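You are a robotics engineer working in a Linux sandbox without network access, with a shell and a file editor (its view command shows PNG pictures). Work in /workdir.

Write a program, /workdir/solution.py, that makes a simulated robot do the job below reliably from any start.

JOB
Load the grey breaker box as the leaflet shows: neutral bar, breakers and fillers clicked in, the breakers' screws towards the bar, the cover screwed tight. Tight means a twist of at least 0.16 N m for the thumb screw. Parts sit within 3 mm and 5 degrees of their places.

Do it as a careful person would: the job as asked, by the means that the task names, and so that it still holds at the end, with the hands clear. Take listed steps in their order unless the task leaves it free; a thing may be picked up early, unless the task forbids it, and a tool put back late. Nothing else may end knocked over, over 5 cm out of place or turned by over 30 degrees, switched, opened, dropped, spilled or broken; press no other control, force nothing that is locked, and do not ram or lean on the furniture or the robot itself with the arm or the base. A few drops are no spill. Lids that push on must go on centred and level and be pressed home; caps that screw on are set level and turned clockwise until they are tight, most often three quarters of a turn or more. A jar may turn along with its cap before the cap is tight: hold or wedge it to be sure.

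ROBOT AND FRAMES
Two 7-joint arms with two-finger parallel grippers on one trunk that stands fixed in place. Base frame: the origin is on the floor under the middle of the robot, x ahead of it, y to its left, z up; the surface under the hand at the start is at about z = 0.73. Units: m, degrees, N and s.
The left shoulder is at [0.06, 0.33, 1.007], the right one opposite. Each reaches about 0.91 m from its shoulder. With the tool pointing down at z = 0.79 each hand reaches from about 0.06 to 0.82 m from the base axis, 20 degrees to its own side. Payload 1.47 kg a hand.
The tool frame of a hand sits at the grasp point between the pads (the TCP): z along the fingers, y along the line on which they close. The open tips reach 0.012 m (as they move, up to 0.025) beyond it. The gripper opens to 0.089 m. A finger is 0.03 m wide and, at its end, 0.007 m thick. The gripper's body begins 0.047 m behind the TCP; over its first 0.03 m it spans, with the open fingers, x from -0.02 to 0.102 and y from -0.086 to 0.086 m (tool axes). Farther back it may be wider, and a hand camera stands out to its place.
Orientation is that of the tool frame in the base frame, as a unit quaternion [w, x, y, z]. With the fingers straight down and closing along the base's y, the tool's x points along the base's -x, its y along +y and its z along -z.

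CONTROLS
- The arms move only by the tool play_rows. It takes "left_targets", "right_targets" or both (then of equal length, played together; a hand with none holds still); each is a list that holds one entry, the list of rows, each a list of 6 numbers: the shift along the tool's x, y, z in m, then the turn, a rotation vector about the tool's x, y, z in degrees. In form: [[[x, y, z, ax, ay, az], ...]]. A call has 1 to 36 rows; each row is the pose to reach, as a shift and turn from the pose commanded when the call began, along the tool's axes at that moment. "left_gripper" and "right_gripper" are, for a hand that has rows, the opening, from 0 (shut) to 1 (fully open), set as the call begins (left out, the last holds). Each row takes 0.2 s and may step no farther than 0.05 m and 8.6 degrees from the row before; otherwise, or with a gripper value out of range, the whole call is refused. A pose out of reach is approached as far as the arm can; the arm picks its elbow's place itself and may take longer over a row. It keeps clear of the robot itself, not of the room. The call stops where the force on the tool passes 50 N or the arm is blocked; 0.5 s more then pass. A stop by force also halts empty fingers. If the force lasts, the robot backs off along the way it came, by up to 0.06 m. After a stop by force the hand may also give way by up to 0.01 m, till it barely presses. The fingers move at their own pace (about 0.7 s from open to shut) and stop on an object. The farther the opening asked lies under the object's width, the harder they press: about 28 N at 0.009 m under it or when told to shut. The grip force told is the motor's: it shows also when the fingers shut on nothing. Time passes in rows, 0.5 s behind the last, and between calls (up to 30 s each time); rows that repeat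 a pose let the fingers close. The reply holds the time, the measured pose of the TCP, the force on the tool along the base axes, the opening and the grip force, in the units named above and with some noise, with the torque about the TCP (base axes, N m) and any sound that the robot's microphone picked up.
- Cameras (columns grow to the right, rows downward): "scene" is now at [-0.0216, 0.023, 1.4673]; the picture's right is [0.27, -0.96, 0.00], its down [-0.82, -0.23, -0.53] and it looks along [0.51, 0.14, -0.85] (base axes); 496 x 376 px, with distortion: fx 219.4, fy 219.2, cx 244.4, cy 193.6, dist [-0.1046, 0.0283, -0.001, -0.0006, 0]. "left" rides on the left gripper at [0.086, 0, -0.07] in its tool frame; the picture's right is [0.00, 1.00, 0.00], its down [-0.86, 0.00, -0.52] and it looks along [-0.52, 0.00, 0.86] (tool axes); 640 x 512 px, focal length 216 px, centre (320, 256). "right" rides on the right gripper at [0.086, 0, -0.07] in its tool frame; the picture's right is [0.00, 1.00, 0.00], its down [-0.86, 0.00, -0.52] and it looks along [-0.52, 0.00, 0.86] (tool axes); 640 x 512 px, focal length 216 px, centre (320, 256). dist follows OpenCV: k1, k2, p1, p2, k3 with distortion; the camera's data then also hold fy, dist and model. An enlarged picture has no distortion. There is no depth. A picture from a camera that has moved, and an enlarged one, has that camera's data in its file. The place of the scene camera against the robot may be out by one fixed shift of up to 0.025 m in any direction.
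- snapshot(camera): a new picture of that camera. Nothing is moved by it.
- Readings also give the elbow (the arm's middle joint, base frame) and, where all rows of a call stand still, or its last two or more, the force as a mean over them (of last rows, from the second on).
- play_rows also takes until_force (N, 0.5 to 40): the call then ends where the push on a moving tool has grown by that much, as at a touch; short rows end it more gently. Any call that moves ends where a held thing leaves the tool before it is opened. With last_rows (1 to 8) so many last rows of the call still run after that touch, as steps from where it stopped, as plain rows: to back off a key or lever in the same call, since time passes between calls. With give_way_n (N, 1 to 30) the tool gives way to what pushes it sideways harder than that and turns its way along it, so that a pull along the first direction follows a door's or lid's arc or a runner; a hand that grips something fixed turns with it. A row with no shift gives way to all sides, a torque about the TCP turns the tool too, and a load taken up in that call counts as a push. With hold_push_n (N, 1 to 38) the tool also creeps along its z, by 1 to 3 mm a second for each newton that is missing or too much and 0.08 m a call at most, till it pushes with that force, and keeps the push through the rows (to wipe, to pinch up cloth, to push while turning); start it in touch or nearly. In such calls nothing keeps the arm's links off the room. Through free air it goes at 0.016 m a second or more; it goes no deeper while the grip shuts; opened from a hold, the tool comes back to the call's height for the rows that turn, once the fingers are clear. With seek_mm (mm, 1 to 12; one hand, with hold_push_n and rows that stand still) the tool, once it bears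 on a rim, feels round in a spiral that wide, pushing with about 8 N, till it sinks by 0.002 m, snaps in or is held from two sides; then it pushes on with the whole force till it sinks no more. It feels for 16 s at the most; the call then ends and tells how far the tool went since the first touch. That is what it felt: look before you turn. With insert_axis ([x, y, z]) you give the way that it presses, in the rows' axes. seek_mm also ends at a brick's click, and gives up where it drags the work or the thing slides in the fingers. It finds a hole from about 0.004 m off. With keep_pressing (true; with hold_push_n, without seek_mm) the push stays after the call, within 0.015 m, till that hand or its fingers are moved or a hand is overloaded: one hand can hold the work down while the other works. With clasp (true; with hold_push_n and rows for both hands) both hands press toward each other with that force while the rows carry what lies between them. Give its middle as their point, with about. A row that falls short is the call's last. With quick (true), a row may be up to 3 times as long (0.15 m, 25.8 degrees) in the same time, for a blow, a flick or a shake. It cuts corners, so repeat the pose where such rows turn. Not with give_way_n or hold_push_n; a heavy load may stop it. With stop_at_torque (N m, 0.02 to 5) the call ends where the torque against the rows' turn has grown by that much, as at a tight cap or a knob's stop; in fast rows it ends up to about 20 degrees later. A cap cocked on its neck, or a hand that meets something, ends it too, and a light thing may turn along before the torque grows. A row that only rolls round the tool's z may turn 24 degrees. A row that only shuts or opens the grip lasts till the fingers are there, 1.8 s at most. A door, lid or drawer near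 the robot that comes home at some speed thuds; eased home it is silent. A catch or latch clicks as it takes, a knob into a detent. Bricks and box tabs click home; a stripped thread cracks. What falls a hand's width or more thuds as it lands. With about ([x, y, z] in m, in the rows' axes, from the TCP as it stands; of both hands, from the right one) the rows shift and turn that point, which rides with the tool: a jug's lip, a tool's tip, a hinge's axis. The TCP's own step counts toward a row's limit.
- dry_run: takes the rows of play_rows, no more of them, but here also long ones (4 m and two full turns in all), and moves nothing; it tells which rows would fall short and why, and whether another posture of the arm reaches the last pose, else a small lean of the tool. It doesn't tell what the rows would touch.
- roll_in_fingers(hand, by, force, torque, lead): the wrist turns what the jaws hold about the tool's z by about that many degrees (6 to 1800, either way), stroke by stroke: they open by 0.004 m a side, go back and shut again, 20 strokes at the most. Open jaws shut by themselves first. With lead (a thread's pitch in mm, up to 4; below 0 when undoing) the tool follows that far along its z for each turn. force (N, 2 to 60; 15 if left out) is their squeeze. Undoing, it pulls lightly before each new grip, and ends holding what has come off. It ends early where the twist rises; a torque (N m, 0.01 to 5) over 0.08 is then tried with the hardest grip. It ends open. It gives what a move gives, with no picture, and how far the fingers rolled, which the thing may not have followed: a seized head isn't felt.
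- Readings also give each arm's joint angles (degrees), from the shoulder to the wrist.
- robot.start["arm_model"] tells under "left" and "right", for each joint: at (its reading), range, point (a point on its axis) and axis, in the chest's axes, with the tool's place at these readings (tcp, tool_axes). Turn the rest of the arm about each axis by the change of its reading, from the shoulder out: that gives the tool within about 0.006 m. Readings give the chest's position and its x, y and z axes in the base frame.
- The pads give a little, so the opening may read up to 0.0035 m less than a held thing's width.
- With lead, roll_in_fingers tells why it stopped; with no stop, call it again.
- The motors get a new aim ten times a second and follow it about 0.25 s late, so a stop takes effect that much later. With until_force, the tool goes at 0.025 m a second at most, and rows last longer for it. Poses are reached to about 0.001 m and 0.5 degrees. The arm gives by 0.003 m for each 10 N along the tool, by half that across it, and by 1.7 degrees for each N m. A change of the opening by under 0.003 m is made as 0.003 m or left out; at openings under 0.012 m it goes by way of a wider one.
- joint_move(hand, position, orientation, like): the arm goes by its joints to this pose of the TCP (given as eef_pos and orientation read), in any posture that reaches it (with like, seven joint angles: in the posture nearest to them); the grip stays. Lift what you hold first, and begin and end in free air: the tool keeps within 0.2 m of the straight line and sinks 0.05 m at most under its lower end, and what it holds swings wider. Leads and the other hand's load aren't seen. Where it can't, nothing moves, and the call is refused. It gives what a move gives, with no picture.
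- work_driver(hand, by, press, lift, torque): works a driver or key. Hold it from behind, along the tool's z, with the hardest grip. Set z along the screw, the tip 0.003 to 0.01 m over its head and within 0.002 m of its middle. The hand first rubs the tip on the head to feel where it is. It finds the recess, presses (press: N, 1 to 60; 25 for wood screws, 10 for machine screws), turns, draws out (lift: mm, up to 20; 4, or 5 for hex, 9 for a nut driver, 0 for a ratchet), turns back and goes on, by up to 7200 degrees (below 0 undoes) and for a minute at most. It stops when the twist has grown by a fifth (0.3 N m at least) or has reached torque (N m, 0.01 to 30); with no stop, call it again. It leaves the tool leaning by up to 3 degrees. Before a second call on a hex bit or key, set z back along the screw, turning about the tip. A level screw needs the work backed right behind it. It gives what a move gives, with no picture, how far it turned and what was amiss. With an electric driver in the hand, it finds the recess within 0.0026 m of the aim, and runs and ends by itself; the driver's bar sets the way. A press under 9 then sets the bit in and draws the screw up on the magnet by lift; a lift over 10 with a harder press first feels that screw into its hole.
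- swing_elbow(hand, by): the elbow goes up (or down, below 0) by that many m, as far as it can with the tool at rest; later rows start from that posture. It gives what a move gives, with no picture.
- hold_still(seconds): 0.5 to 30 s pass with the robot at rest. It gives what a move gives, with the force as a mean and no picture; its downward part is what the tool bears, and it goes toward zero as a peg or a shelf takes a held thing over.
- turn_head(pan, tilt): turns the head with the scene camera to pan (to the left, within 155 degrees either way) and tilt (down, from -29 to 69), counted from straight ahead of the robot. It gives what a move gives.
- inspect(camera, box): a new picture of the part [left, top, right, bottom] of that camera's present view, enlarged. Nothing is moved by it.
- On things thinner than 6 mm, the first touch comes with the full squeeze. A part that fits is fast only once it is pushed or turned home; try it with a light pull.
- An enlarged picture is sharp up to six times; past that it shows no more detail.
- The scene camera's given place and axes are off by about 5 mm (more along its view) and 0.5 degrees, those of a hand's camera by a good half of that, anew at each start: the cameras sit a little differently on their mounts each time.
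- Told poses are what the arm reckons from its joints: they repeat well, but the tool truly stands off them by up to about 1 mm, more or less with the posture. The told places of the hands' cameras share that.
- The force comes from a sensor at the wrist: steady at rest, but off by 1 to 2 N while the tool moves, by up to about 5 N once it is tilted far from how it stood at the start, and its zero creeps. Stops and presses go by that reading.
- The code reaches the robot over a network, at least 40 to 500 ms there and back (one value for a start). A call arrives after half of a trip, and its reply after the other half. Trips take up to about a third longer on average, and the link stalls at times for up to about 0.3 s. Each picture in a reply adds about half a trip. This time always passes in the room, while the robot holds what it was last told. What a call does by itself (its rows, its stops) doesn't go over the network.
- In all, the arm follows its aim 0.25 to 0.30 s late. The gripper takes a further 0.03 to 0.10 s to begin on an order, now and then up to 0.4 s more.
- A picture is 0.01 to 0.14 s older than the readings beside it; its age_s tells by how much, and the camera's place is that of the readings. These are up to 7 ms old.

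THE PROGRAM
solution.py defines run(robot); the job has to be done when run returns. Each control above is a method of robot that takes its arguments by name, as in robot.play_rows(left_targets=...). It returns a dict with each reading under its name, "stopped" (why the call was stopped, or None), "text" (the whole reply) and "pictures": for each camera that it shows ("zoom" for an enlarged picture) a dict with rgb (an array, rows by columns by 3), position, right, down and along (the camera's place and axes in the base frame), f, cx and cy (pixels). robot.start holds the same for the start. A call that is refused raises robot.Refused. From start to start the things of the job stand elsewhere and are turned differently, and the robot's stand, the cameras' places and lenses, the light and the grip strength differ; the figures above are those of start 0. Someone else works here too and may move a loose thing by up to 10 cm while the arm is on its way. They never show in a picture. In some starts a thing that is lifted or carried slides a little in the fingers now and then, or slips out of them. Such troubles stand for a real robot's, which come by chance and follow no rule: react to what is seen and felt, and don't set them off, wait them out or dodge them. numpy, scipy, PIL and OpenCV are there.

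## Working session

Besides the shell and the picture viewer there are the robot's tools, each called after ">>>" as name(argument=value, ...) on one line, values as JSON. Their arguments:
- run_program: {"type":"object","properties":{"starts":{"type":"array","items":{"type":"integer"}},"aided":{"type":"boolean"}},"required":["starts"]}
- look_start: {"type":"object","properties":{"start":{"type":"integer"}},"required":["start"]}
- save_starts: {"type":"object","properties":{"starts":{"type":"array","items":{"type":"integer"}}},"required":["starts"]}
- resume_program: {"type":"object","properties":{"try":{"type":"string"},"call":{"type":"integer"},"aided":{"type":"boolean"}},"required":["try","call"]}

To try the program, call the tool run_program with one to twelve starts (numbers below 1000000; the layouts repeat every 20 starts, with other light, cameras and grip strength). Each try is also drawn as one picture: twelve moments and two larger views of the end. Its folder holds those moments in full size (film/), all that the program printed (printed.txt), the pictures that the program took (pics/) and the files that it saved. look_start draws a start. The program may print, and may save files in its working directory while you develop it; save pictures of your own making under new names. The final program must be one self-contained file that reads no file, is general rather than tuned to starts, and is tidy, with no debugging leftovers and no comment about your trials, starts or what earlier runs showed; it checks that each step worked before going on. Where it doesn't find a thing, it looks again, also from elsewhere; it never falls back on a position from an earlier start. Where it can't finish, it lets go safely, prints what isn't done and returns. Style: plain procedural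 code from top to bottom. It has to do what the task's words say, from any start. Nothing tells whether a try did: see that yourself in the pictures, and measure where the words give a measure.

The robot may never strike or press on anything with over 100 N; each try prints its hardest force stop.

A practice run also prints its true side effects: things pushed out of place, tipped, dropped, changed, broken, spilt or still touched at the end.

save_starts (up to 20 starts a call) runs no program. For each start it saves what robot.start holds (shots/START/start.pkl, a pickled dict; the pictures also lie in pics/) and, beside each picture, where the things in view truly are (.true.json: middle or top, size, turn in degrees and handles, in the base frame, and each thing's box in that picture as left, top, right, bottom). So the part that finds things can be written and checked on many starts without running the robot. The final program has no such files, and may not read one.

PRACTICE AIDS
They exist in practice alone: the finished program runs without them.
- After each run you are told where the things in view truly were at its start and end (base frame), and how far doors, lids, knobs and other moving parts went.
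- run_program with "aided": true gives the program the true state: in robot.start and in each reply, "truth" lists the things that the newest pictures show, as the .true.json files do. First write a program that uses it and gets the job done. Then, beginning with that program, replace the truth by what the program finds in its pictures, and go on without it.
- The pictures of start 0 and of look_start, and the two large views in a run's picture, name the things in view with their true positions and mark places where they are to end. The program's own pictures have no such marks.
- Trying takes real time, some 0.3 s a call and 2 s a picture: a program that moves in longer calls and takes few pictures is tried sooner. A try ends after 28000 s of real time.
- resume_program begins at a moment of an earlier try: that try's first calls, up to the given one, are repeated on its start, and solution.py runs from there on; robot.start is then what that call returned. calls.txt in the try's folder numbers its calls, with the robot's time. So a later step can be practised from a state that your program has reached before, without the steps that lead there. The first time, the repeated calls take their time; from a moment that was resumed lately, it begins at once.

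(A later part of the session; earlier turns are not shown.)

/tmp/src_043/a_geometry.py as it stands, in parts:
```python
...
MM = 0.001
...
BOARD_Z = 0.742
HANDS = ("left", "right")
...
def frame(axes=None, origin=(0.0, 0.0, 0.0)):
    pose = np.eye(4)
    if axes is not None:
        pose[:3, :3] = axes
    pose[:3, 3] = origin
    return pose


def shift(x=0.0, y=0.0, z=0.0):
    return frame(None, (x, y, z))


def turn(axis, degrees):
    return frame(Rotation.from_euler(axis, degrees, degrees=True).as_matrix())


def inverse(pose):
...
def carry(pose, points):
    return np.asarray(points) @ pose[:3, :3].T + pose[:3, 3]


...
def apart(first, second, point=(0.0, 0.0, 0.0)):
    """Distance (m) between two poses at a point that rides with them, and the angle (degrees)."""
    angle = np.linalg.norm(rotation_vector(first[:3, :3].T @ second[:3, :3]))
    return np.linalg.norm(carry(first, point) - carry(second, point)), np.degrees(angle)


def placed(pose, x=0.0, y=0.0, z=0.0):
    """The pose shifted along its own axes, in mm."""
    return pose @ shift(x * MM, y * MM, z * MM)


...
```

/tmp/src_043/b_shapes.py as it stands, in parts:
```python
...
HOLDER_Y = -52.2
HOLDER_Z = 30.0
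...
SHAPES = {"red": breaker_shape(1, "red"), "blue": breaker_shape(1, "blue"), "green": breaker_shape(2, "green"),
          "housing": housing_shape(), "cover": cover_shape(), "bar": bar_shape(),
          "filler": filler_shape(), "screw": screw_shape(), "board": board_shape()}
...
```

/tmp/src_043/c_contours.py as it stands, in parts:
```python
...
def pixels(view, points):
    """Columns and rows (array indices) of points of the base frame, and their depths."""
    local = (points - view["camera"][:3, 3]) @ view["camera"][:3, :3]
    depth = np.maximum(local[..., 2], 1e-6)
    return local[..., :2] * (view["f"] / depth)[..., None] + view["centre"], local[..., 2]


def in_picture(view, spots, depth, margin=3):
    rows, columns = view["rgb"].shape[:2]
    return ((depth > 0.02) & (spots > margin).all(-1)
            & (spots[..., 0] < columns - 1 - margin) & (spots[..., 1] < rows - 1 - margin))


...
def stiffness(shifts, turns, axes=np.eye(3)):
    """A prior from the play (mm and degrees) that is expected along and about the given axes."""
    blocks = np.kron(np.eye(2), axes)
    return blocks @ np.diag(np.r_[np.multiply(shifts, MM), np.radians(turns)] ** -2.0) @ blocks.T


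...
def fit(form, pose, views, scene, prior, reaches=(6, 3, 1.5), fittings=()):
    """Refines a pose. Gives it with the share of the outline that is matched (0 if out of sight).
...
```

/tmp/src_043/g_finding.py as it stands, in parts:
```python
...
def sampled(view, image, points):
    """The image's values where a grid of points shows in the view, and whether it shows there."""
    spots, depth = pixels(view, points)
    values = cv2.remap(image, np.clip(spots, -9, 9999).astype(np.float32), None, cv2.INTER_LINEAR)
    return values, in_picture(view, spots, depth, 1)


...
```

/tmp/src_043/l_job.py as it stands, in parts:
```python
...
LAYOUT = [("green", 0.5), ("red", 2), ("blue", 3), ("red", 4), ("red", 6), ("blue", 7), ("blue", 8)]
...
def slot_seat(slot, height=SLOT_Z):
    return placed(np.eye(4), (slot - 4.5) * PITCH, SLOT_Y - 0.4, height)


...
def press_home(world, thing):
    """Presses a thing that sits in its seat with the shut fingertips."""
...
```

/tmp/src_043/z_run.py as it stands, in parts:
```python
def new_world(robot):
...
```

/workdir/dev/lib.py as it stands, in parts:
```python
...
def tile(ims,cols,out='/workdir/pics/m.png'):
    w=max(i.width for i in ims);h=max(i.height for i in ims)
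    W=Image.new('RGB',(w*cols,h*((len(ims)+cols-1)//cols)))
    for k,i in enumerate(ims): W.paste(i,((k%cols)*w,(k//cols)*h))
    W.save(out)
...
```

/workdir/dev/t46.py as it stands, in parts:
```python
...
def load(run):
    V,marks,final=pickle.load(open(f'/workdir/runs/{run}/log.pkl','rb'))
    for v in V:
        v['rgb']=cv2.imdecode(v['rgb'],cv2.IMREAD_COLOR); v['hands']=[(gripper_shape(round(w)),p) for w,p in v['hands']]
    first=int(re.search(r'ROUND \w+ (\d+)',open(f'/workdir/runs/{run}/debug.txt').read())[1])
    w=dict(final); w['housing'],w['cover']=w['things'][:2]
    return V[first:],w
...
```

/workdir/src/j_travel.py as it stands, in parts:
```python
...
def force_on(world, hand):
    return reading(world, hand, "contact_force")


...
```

View /workdir/runs/043_start92/film.png

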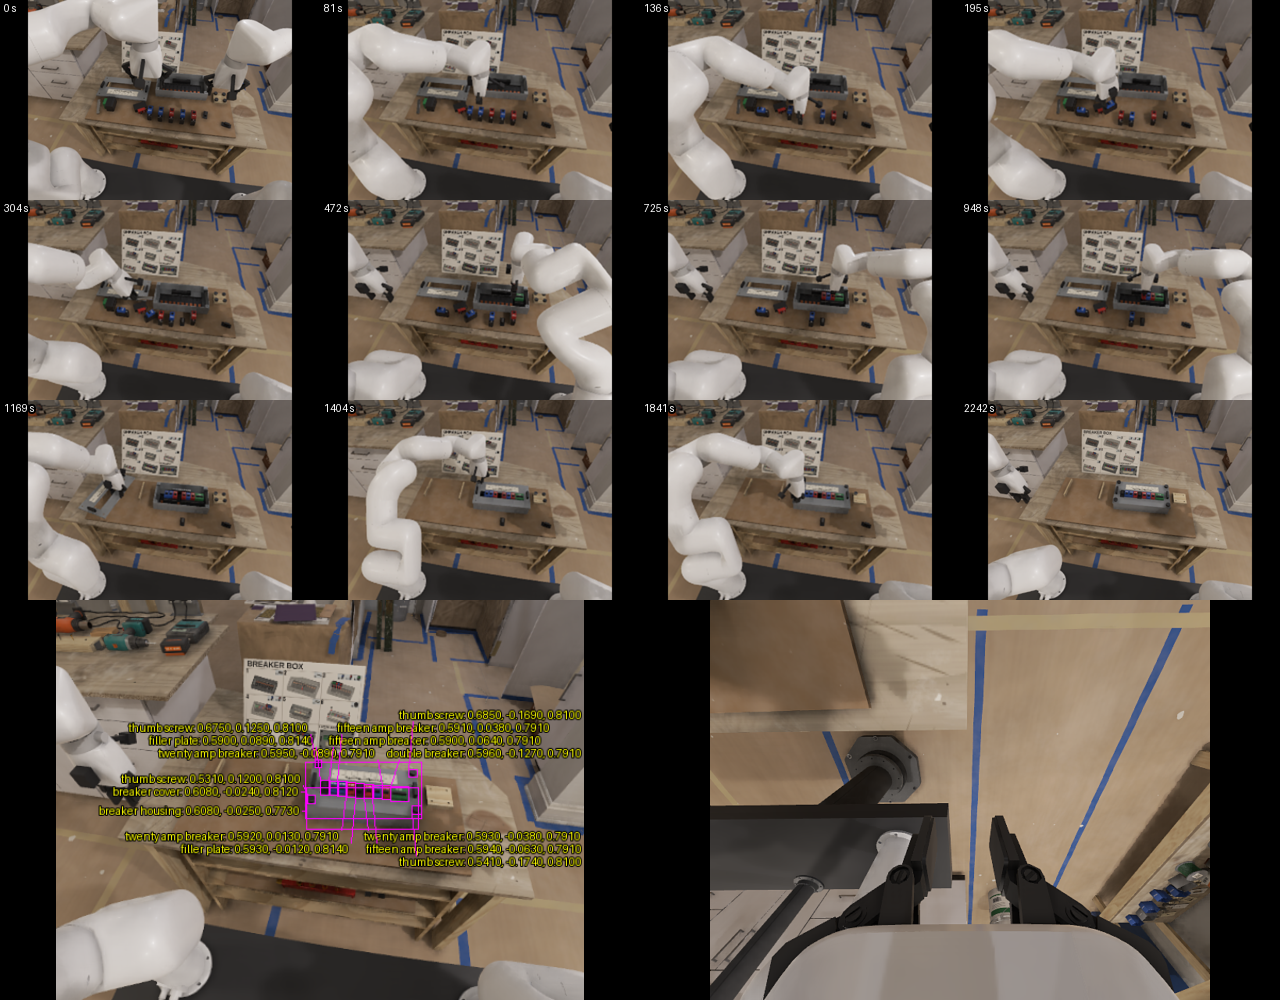

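```bash
cd /workdir && cat > /tmp/bar.py <<'E'
exec(open('/workdir/dev/lib.py').read())
H={90:(.558,.018,-89),91:(.53,-.015,-90.5),92:(.608,-.025,92),93:(.529,-.065,-90),94:(.523,.045,-91),95:(.48,.035,-90),96:(.597,-.067,-90),97:(.49,-.056,-89),98:(.594,-.056,-90),99:(.599,-.093,86)}
ims=[]
for s,(x,y,a) in H.items():
    P=shift(x,y,BOARD_Z)@turn('z',a); bar=placed(P,0,HOLDER_Y,HOLDER_Z); best=[]
    for f in sorted(glob.glob(f'/workdir/runs/043_start{s}/pics/*_[lr]*.json')):
        d=json.load(open(f)); cam=frame(Rotation.from_matrix(np.c_[d['right'],d['down'],d['along']]).as_matrix(),d['position'])
        if np.linalg.norm(cam[:2,3]-P[:2,3])>0.22 or cam[2,3]>1.0: continue
        v=dict(rgb=np.array(Image.open(f[:-4]+'png').convert('RGB')),camera=cam,f=d.get('f',d.get('fx')),centre=np.array([d['cx'],d['cy']])-.5,blurred={},hands=[])
        if not in_picture(v,*pixels(v,carry(bar,SHAPES['bar']['corners']))).all(): continue
        pose,m=fit(SHAPES['bar'],bar,[v],[(SHAPES['housing'],P)],stiffness((4,4,.3),(.3,.3,3),P[:3,:3]),(5,3,1.5))
        best.append((f,v,pose,m))
    good=[b for b in best if b[3]>0.45] or sorted(best,key=lambda b:b[3])[-1:]
    f,v,pose,m=good[-1]
    print(s,f.split('/')[-1],'match %.2f'%m,'off %.1f mm %.1f deg'%(apart(pose,bar)[0]*1000,apart(pose,bar)[1]))
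    xs,ys=np.meshgrid(np.arange(-170,170,.7),np.arange(92,-92,-.7))
    ims.append(Image.fromarray(sampled(v,v['rgb'],carry(P,np.dstack([xs,ys,np.full(xs.shape,46)])*MM))[0])); ImageDraw.Draw(ims[-1]).text((4,4),str(s),fill=(255,255,0))
tile(ims,3,'/tmp/bars.png')
E
python /tmp/bar.py; grep -n -A9 "LOWER_INTO red" runs/030_start71/debug.txt | sed 's/q\[[^]]*\]//' | cut -c1-130 | head -24
```

```text
90 479_right.json match 0.66 off 2.3 mm 0.3 deg
91 452_right.json match 0.55 off 3.6 mm 0.8 deg
92 600_right.json match 0.62 off 3.3 mm 0.1 deg
93 267_left.json match 0.53 off 4.1 mm 0.3 deg
94 315_right.json match 0.68 off 3.7 mm 0.2 deg
95 278_right.json match 0.77 off 0.9 mm 0.1 deg
96 429_right.json match 0.59 off 2.0 mm 0.2 deg
97 430_right.json match 0.54 off 1.0 mm 0.3 deg
98 489_right.json match 0.62 off 1.3 mm 0.2 deg
99 423_right.json match 0.54 off 3.9 mm 0.2 deg
141: 302.4 LOWER_INTO red [545.5, 47.0, 840.4] [0.2, -0.3, -90.3]
142- 305.3       #149 play l [544.9, 42.6, 906.3] F[-0.3, 0.0, -0.7] w44.1    
143- 309.2       #150 play l [544.9, 41.8, 839.4] F[-0.5, 0.0, -1.2] w44.1    
144- 310.8       #151 play l [544.8, 42.5, 839.4] F[-0.2, -0.4, -0.5] w44.1    
145- 313.6       #152 play l [545.5, 43.5, 827.2] F[-1.2, 1.6, 0.7] w44.1    STOP stopped in row 10 (left hand): the force on the 
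146- 315.1       #153 play l [545.6, 43.2, 827.1] F[-2.3, 1.3, 3.8] w44.1    
147- 316.5       #154 play l [545.5, 43.0, 827.1] F[-2.2, 2.3, 8.1] w44.1    
148- 317.9       #155 play l [545.5, 43.1, 827.0] F[-3.4, 2.0, 10.9] w44.1    
149- 319.3       #156 play l [545.2, 43.2, 827.0] F[-3.1, 1.7, 15.0] w44.1    
150- 320.9       #157 play l [545.0, 43.4, 827.0] F[-2.3, 1.0, 17.2] w44.1    
--
232: 447.7 LOWER_INTO red [545.3, -0.8, 839.3] [0.1, 0.8, -90.0]
233- 450.8       #229 play l [545.5, -9.0, 907.8] F[-1.2, -0.2, 0.1] w44.1    
234- 454.9       #230 play l [545.0, -8.1, 840.3] F[-0.5, 0.4, 0.0] w44.1    
235- 456.5       #231 play l [545.9, -7.9, 840.0] F[-0.9, -0.2, 0.4] w44.1    
236- 459.7       #232 play l [545.4, -7.4, 828.5] F[-0.1, 0.6, 0.0] w44.1    STOP stopped in row 12 (left hand): the force on the 
237- 461.1       #233 play l [545.6, -7.5, 828.4] F[-1.5, 1.2, 3.0] w44.1    
238- 462.6       #234 play l [545.8, -7.4, 828.3] F[-3.1, 1.6, 7.6] w44.1    
239- 464.1       #235 play l [545.7, -7.5, 828.3] F[-3.1, 2.0, 10.3] w44.1    
240- 465.5       #236 play l [545.7, -7.3, 828.2] F[-4.0, 1.8, 14.4] w44.1    
241- 466.9       #237 play l [545.5, -7.2, 828.2] F[-4.0, 1.6, 16.0] w44.1    
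--
288: 539.7 LOWER_INTO red [544.1, -52.1, 840.4] [0.1, -0.5, -89.9]
289- 542.7       #282 play r [545.1, -49.5, 906.0] F[0.4, -0.3, -1.1] w44.1    
```

View /tmp/bars.png

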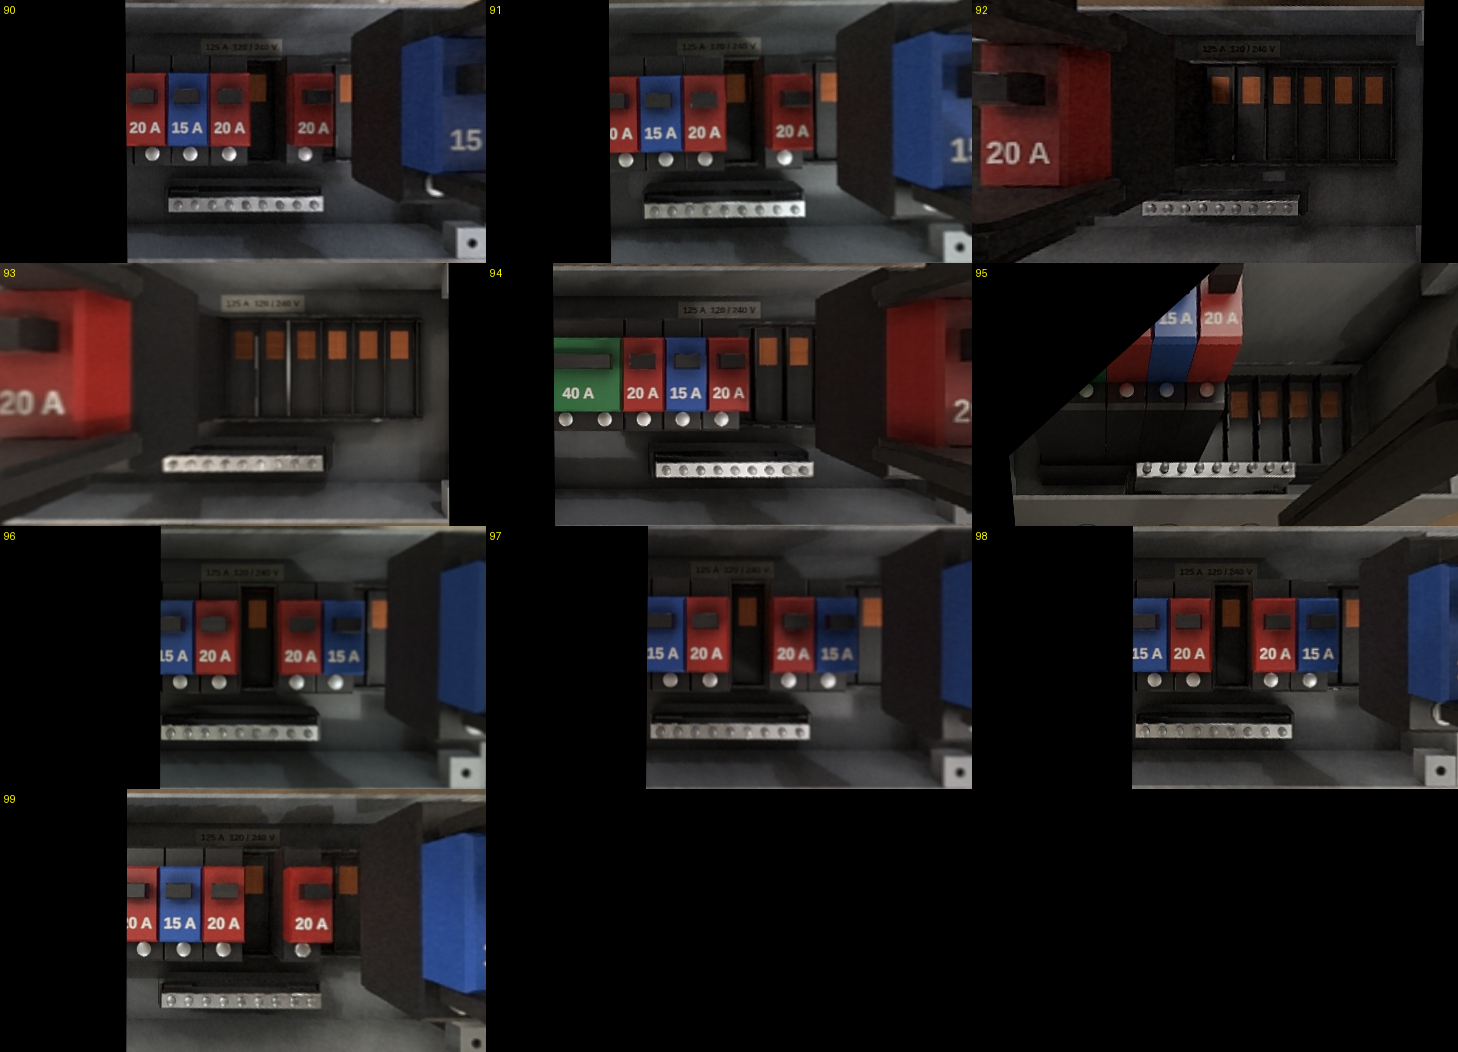

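```bash
cd /workdir && python - <<'E'
s=open('/tmp/bar.py').read()
s=s.replace("    print(s,f.split","""    offs=[]
    for _,u,_,_ in good[-6:]:
        Q,mq=fit(SHAPES['housing'],P,[u],[],stiffness((6,6,6),(.5,.5,1)),(6,4,3,1.5)); b=placed(Q,0,HOLDER_Y,HOLDER_Z)
        p,mb=fit(SHAPES['bar'],b,[u],[(SHAPES['housing'],Q)],stiffness((4,4,.3),(.3,.3,3),P[:3,:3]),(5,3,1.5))
        if mb>.45: offs.append((inverse(b)@p)[:2,3]*1000)
    print(s,'against the housing (mm):',np.median(offs,0).round(1),len(offs)); continue
    print(s,f.split""").replace("tile(ims,3,'/tmp/bars.png')","")
exec(s)
E
awk '$2>1040 && $2<1175' runs/043_start92/calls.txt | awk '{printf "%s:%s:%s ", $1,$2,substr($4,1,4)} END{print ""}'
python - <<'E'
import json,glob
for f in sorted(glob.glob('/workdir/runs/043_start92/pics/6[4-9]*.json')+glob.glob('/workdir/runs/043_start92/pics/7[0-4]*.json')): print(f[-14:],json.load(open(f))['position'])
E
```

```text
90 against the housing (mm): [ 0.1 -0.1] 6
91 against the housing (mm): [-0.5  0.2] 6
92 against the housing (mm): [0.3 0. ] 5
93 against the housing (mm): [0.  0.2] 4
94 against the housing (mm): [0.2 0.1] 5
95 against the housing (mm): [-0.1  0.3] 6
96 against the housing (mm): [0.8 0.2] 4
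97 against the housing (mm): [0.3 0.4] 5
98 against the housing (mm): [0.2 0.1] 6
99 against the housing (mm): [-0.2 -0.6] 2
651:1041.6:play 652:1041.6:snap 653:1041.8:insp 654:1042.6:play 655:1048.1:play 656:1049.7:play 657:1052.3:play 658:1053.9:play 659:1054.1:dry_ 660:1057.9:play 661:1058.0:snap 662:1058.1:insp 663:1060.5:play 664:1064.2:play 665:1065.6:play 666:1068.1:play 667:1069.3:play 668:1070.5:play 669:1071.8:play 670:1073.0:play 671:1074.2:play 672:1075.5:play 673:1076.7:play 674:1077.9:play 675:1079.1:play 676:1080.3:play 677:1081.5:play 678:1082.8:play 679:1084.1:play 680:1085.5:play 681:1087.1:play 682:1089.9:play 683:1090.0:dry_ 684:1090.1:dry_ 685:1090.2:dry_ 686:1090.2:dry_ 687:1090.3:dry_ 688:1094.2:play 689:1094.2:dry_ 690:1098.1:play 691:1098.1:snap 692:1098.2:insp 693:1099.2:play 694:1104.6:play 695:1106.0:play 696:1108.7:play 697:1110.3:play 698:1110.5:dry_ 699:1110.6:dry_ 700:1110.7:dry_ 701:1110.7:dry_ 702:1114.6:play 703:1114.7:dry_ 704:1118.5:play 705:1118.5:snap 706:1118.7:insp 707:1121.1:play 708:1124.8:play 709:1126.2:play 710:1128.9:play 711:1130.2:play 712:1131.4:play 713:1132.6:play 714:1133.8:play 715:1135.1:play 716:1136.3:play 717:1137.5:play 718:1138.7:play 719:1139.9:play 720:1141.2:play 721:1142.4:play 722:1143.6:play 723:1144.8:play 724:1146.2:play 725:1147.9:play 726:1150.4:play 727:1150.5:dry_ 728:1153.1:play 729:1153.2:snap 730:1154.1:play 731:1159.5:play 732:1160.9:play 733:1163.5:play 734:1165.2:play 735:1165.3:dry_ 736:1168.9:play 737:1172.1:play 738:1173.5:play 
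/652_left.json [0.5843, 0.2532, 0.9361]
/653_zoom.json [0.5843, 0.2532, 0.9361]
/666_zoom.json [0.4808, 0.1518, 0.9059]
/667_zoom.json [0.4826, -0.0648, 1.1262]
679_right.json [0.5901, 0.0928, 0.9821]
/680_zoom.json [0.5901, 0.0927, 0.982]
/704_left.json [0.5357, 0.299, 0.9882]
/705_zoom.json [0.5357, 0.299, 0.9881]
/714_left.json [0.5879, 0.1305, 0.98]
/715_zoom.json [0.5879, 0.1305, 0.98]
/744_left.json [0.4476, -0.078, 0.9877]
/745_zoom.json [0.4476, -0.078, 0.9877]
```

```bash
cd /workdir && cat > /tmp/x13.py <<'E'

def run(robot):
    class S:
        Refused = robot.Refused; start = dict(robot.start, pictures={h: {'f': 216.0} for h in HANDS})
        def __getattr__(self, n): return getattr(robot, n)
    w = new_world(S())
    w['housing'].update(pose=shift(0.608, -0.0248, BOARD_Z) @ turn('z', 92.2), state='loose')
    w['board'] = shift(0.642, 0.348, BOARD_Z) @ turn('z', -89); w['leaflet'] = w['board'] @ shift(y=0.155, z=-0.012) @ turn('x', -27)
    w['cover'].update(pose=shift(z=0.014) @ w['board'], state='loose')
    parts = w['things'][2:10]
    for thing, seat in zip(parts, [placed(np.eye(4), 0, HOLDER_Y, HOLDER_Z)] + [slot_seat(s) for _, s in LAYOUT]): thing.update(state='seated', seat=seat)
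    peak = []; _step = push_step
    def step(world, hand, idle, depth):
        _step(world, hand, idle, depth); peak.append((force_on(world, hand) - idle)[2])
    globals()['push_step'] = step
    for thing in parts:
        peak.clear(); press_home(w, thing); print(thing['kind'], 'pressed with %.0f N' % max(peak, default=0), 'snaps so far', w['snaps'], 'pops', w['pops'])
E
python dev/build.py src/z_run.py /tmp/x13.py
```

```text
2294 lines
```

>>> resume_program(try="043_start92", call=726)

```text
start 92: the program ran to its end; ended at 1394 s after 185 calls; force stops 0; side effects: none; picture: runs/044_start92/film.png
truly, at the start (base frame, m): breaker housing middle [0.711, -0.019, 0.773], turned 92.0 degrees; breaker cover middle [0.642, 0.348, 0.77], turned -89.0 degrees; neutral bar middle [0.478, 0.466, 0.747], turned -161.0 degrees; double breaker middle [0.495, 0.4, 0.767], turned -77.0 degrees; twenty amp breaker middle [0.473, 0.02, 0.778], turned -89.0 degrees; fifteen amp breaker middle [0.471, 0.14, 0.778], turned -89.0 degrees; twenty amp breaker middle [0.474, -0.1, 0.778], turned -89.0 degrees; twenty amp breaker middle [0.501, 0.205, 0.754], turned 27.0 degrees; fifteen amp breaker middle [0.473, -0.04, 0.778], turned -89.0 degrees; fifteen amp breaker middle [0.472, 0.08, 0.778], turned -89.0 degrees; filler plate middle [0.517, -0.174, 0.755], turned -98.0 degrees; filler plate middle [0.465, -0.29, 0.755], turned 166.0 degrees; thumb screw middle [0.631, -0.241, 0.761], turned -89.0 degrees; thumb screw middle [0.683, -0.24, 0.761], turned -89.0 degrees; thumb screw middle [0.631, -0.293, 0.761], turned -89.0 degrees; thumb screw middle [0.683, -0.292, 0.761], turned -89.0 degrees
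truly, at the end (base frame, m): breaker housing middle [0.608, -0.024, 0.773], turned 92.0 degrees; breaker cover middle [0.643, 0.348, 0.77], turned -89.0 degrees; neutral bar middle [0.66, -0.022, 0.78], turned 92.0 degrees; double breaker middle [0.597, -0.126, 0.791], turned 92.0 degrees; twenty amp breaker middle [0.595, -0.088, 0.791], turned 92.0 degrees; fifteen amp breaker middle [0.591, 0.065, 0.791], turned 92.0 degrees; twenty amp breaker middle [0.594, -0.037, 0.791], turned 92.0 degrees; twenty amp breaker middle [0.592, 0.014, 0.791], turned 92.0 degrees; fifteen amp breaker middle [0.595, -0.062, 0.791], turned 92.0 degrees; fifteen amp breaker middle [0.591, 0.039, 0.791], turned 92.0 degrees; filler plate middle [0.449, -0.045, 0.755], turned -90.0 degrees; filler plate middle [0.466, -0.29, 0.755], turned 166.0 degrees; thumb screw middle [0.631, -0.241, 0.761], turned -89.0 degrees; thumb screw middle [0.683, -0.24, 0.761], turned -89.0 degrees; thumb screw middle [0.632, -0.293, 0.761], turned -89.0 degrees; thumb screw middle [0.684, -0.292, 0.761], turned -89.0 degrees
bar pressed with 34 N snaps so far 0 pops 0
green pressed with 32 N snaps so far 0 pops 0
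red pressed with 32 N snaps so far 0 pops 0
blue pressed with 34 N snaps so far 0 pops 0
red pressed with 35 N snaps so far 0 pops 0
red pressed with 36 N snaps so far 0 pops 0
blue pressed with 38 N snaps so far 0 pops 0
blue pressed with 38 N snaps so far 0 pops 0
```

```bash
cd /workdir && cp /tmp/solution_043.py solution.py && cmp solution.py runs/043_start99/solution.py && echo restored
```

```text
restored
```

```bash
cd /workdir; for s in 90 94 99; do cmp solution.py runs/043_start$s/solution.py && echo "same as in try $s"; done; python -c "import ast;ast.parse(open('solution.py').read());print('parses')"; grep -n "pickle\|open(\|_log\|truth\|debug" solution.py; grep -n "^import\|^from" solution.py; tail -14 solution.py; cat runs/043_start9*/printed.txt | sort | uniq -c
```

```text
same as in try 90
same as in try 94
same as in try 99
parses
8:import contextlib
9:import functools
10:import itertools
12:import cv2
13:import numpy as np
14:from scipy.linalg import block_diag
15:from scipy.ndimage import gaussian_filter
16:from scipy.spatial import ConvexHull
17:from scipy.spatial.transform import Rotation


def run(robot):
    world = new_world(robot)
    steps = [("the whole box",)]
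    try:
        survey(world)
        steps = steps_of(world)
        while steps:
            carry_out(world, *steps[0][1:])
            steps.pop(0)
    except (Mishap, robot.Refused) as mishap:
        print(f"Stopped: {mishap}. Not done: {', '.join(step[0] for step in steps)}.")
    clear_hands(world)
      1 Trying again: the bar has slipped out of the left hand
      1 Trying again: the blue does not go into its seat
      1 Trying again: the blue has slipped out of the right hand
      1 Trying again: the cover does not go on
      1 Trying again: the green does not go into its seat
      1 Trying again: the green is caught
      1 Trying again: the left hand missed the red
      1 Trying again: the red does not click in
      1 Trying again: the red does not go into its seat
      1 Trying again: the red has slipped out of the right hand
      4 Trying again: the red is caught
      2 Trying again: the screw does not draw tight
      4 Trying again: the screw had to be laid down
      1 Trying again: the screw has slipped out of the right hand
```

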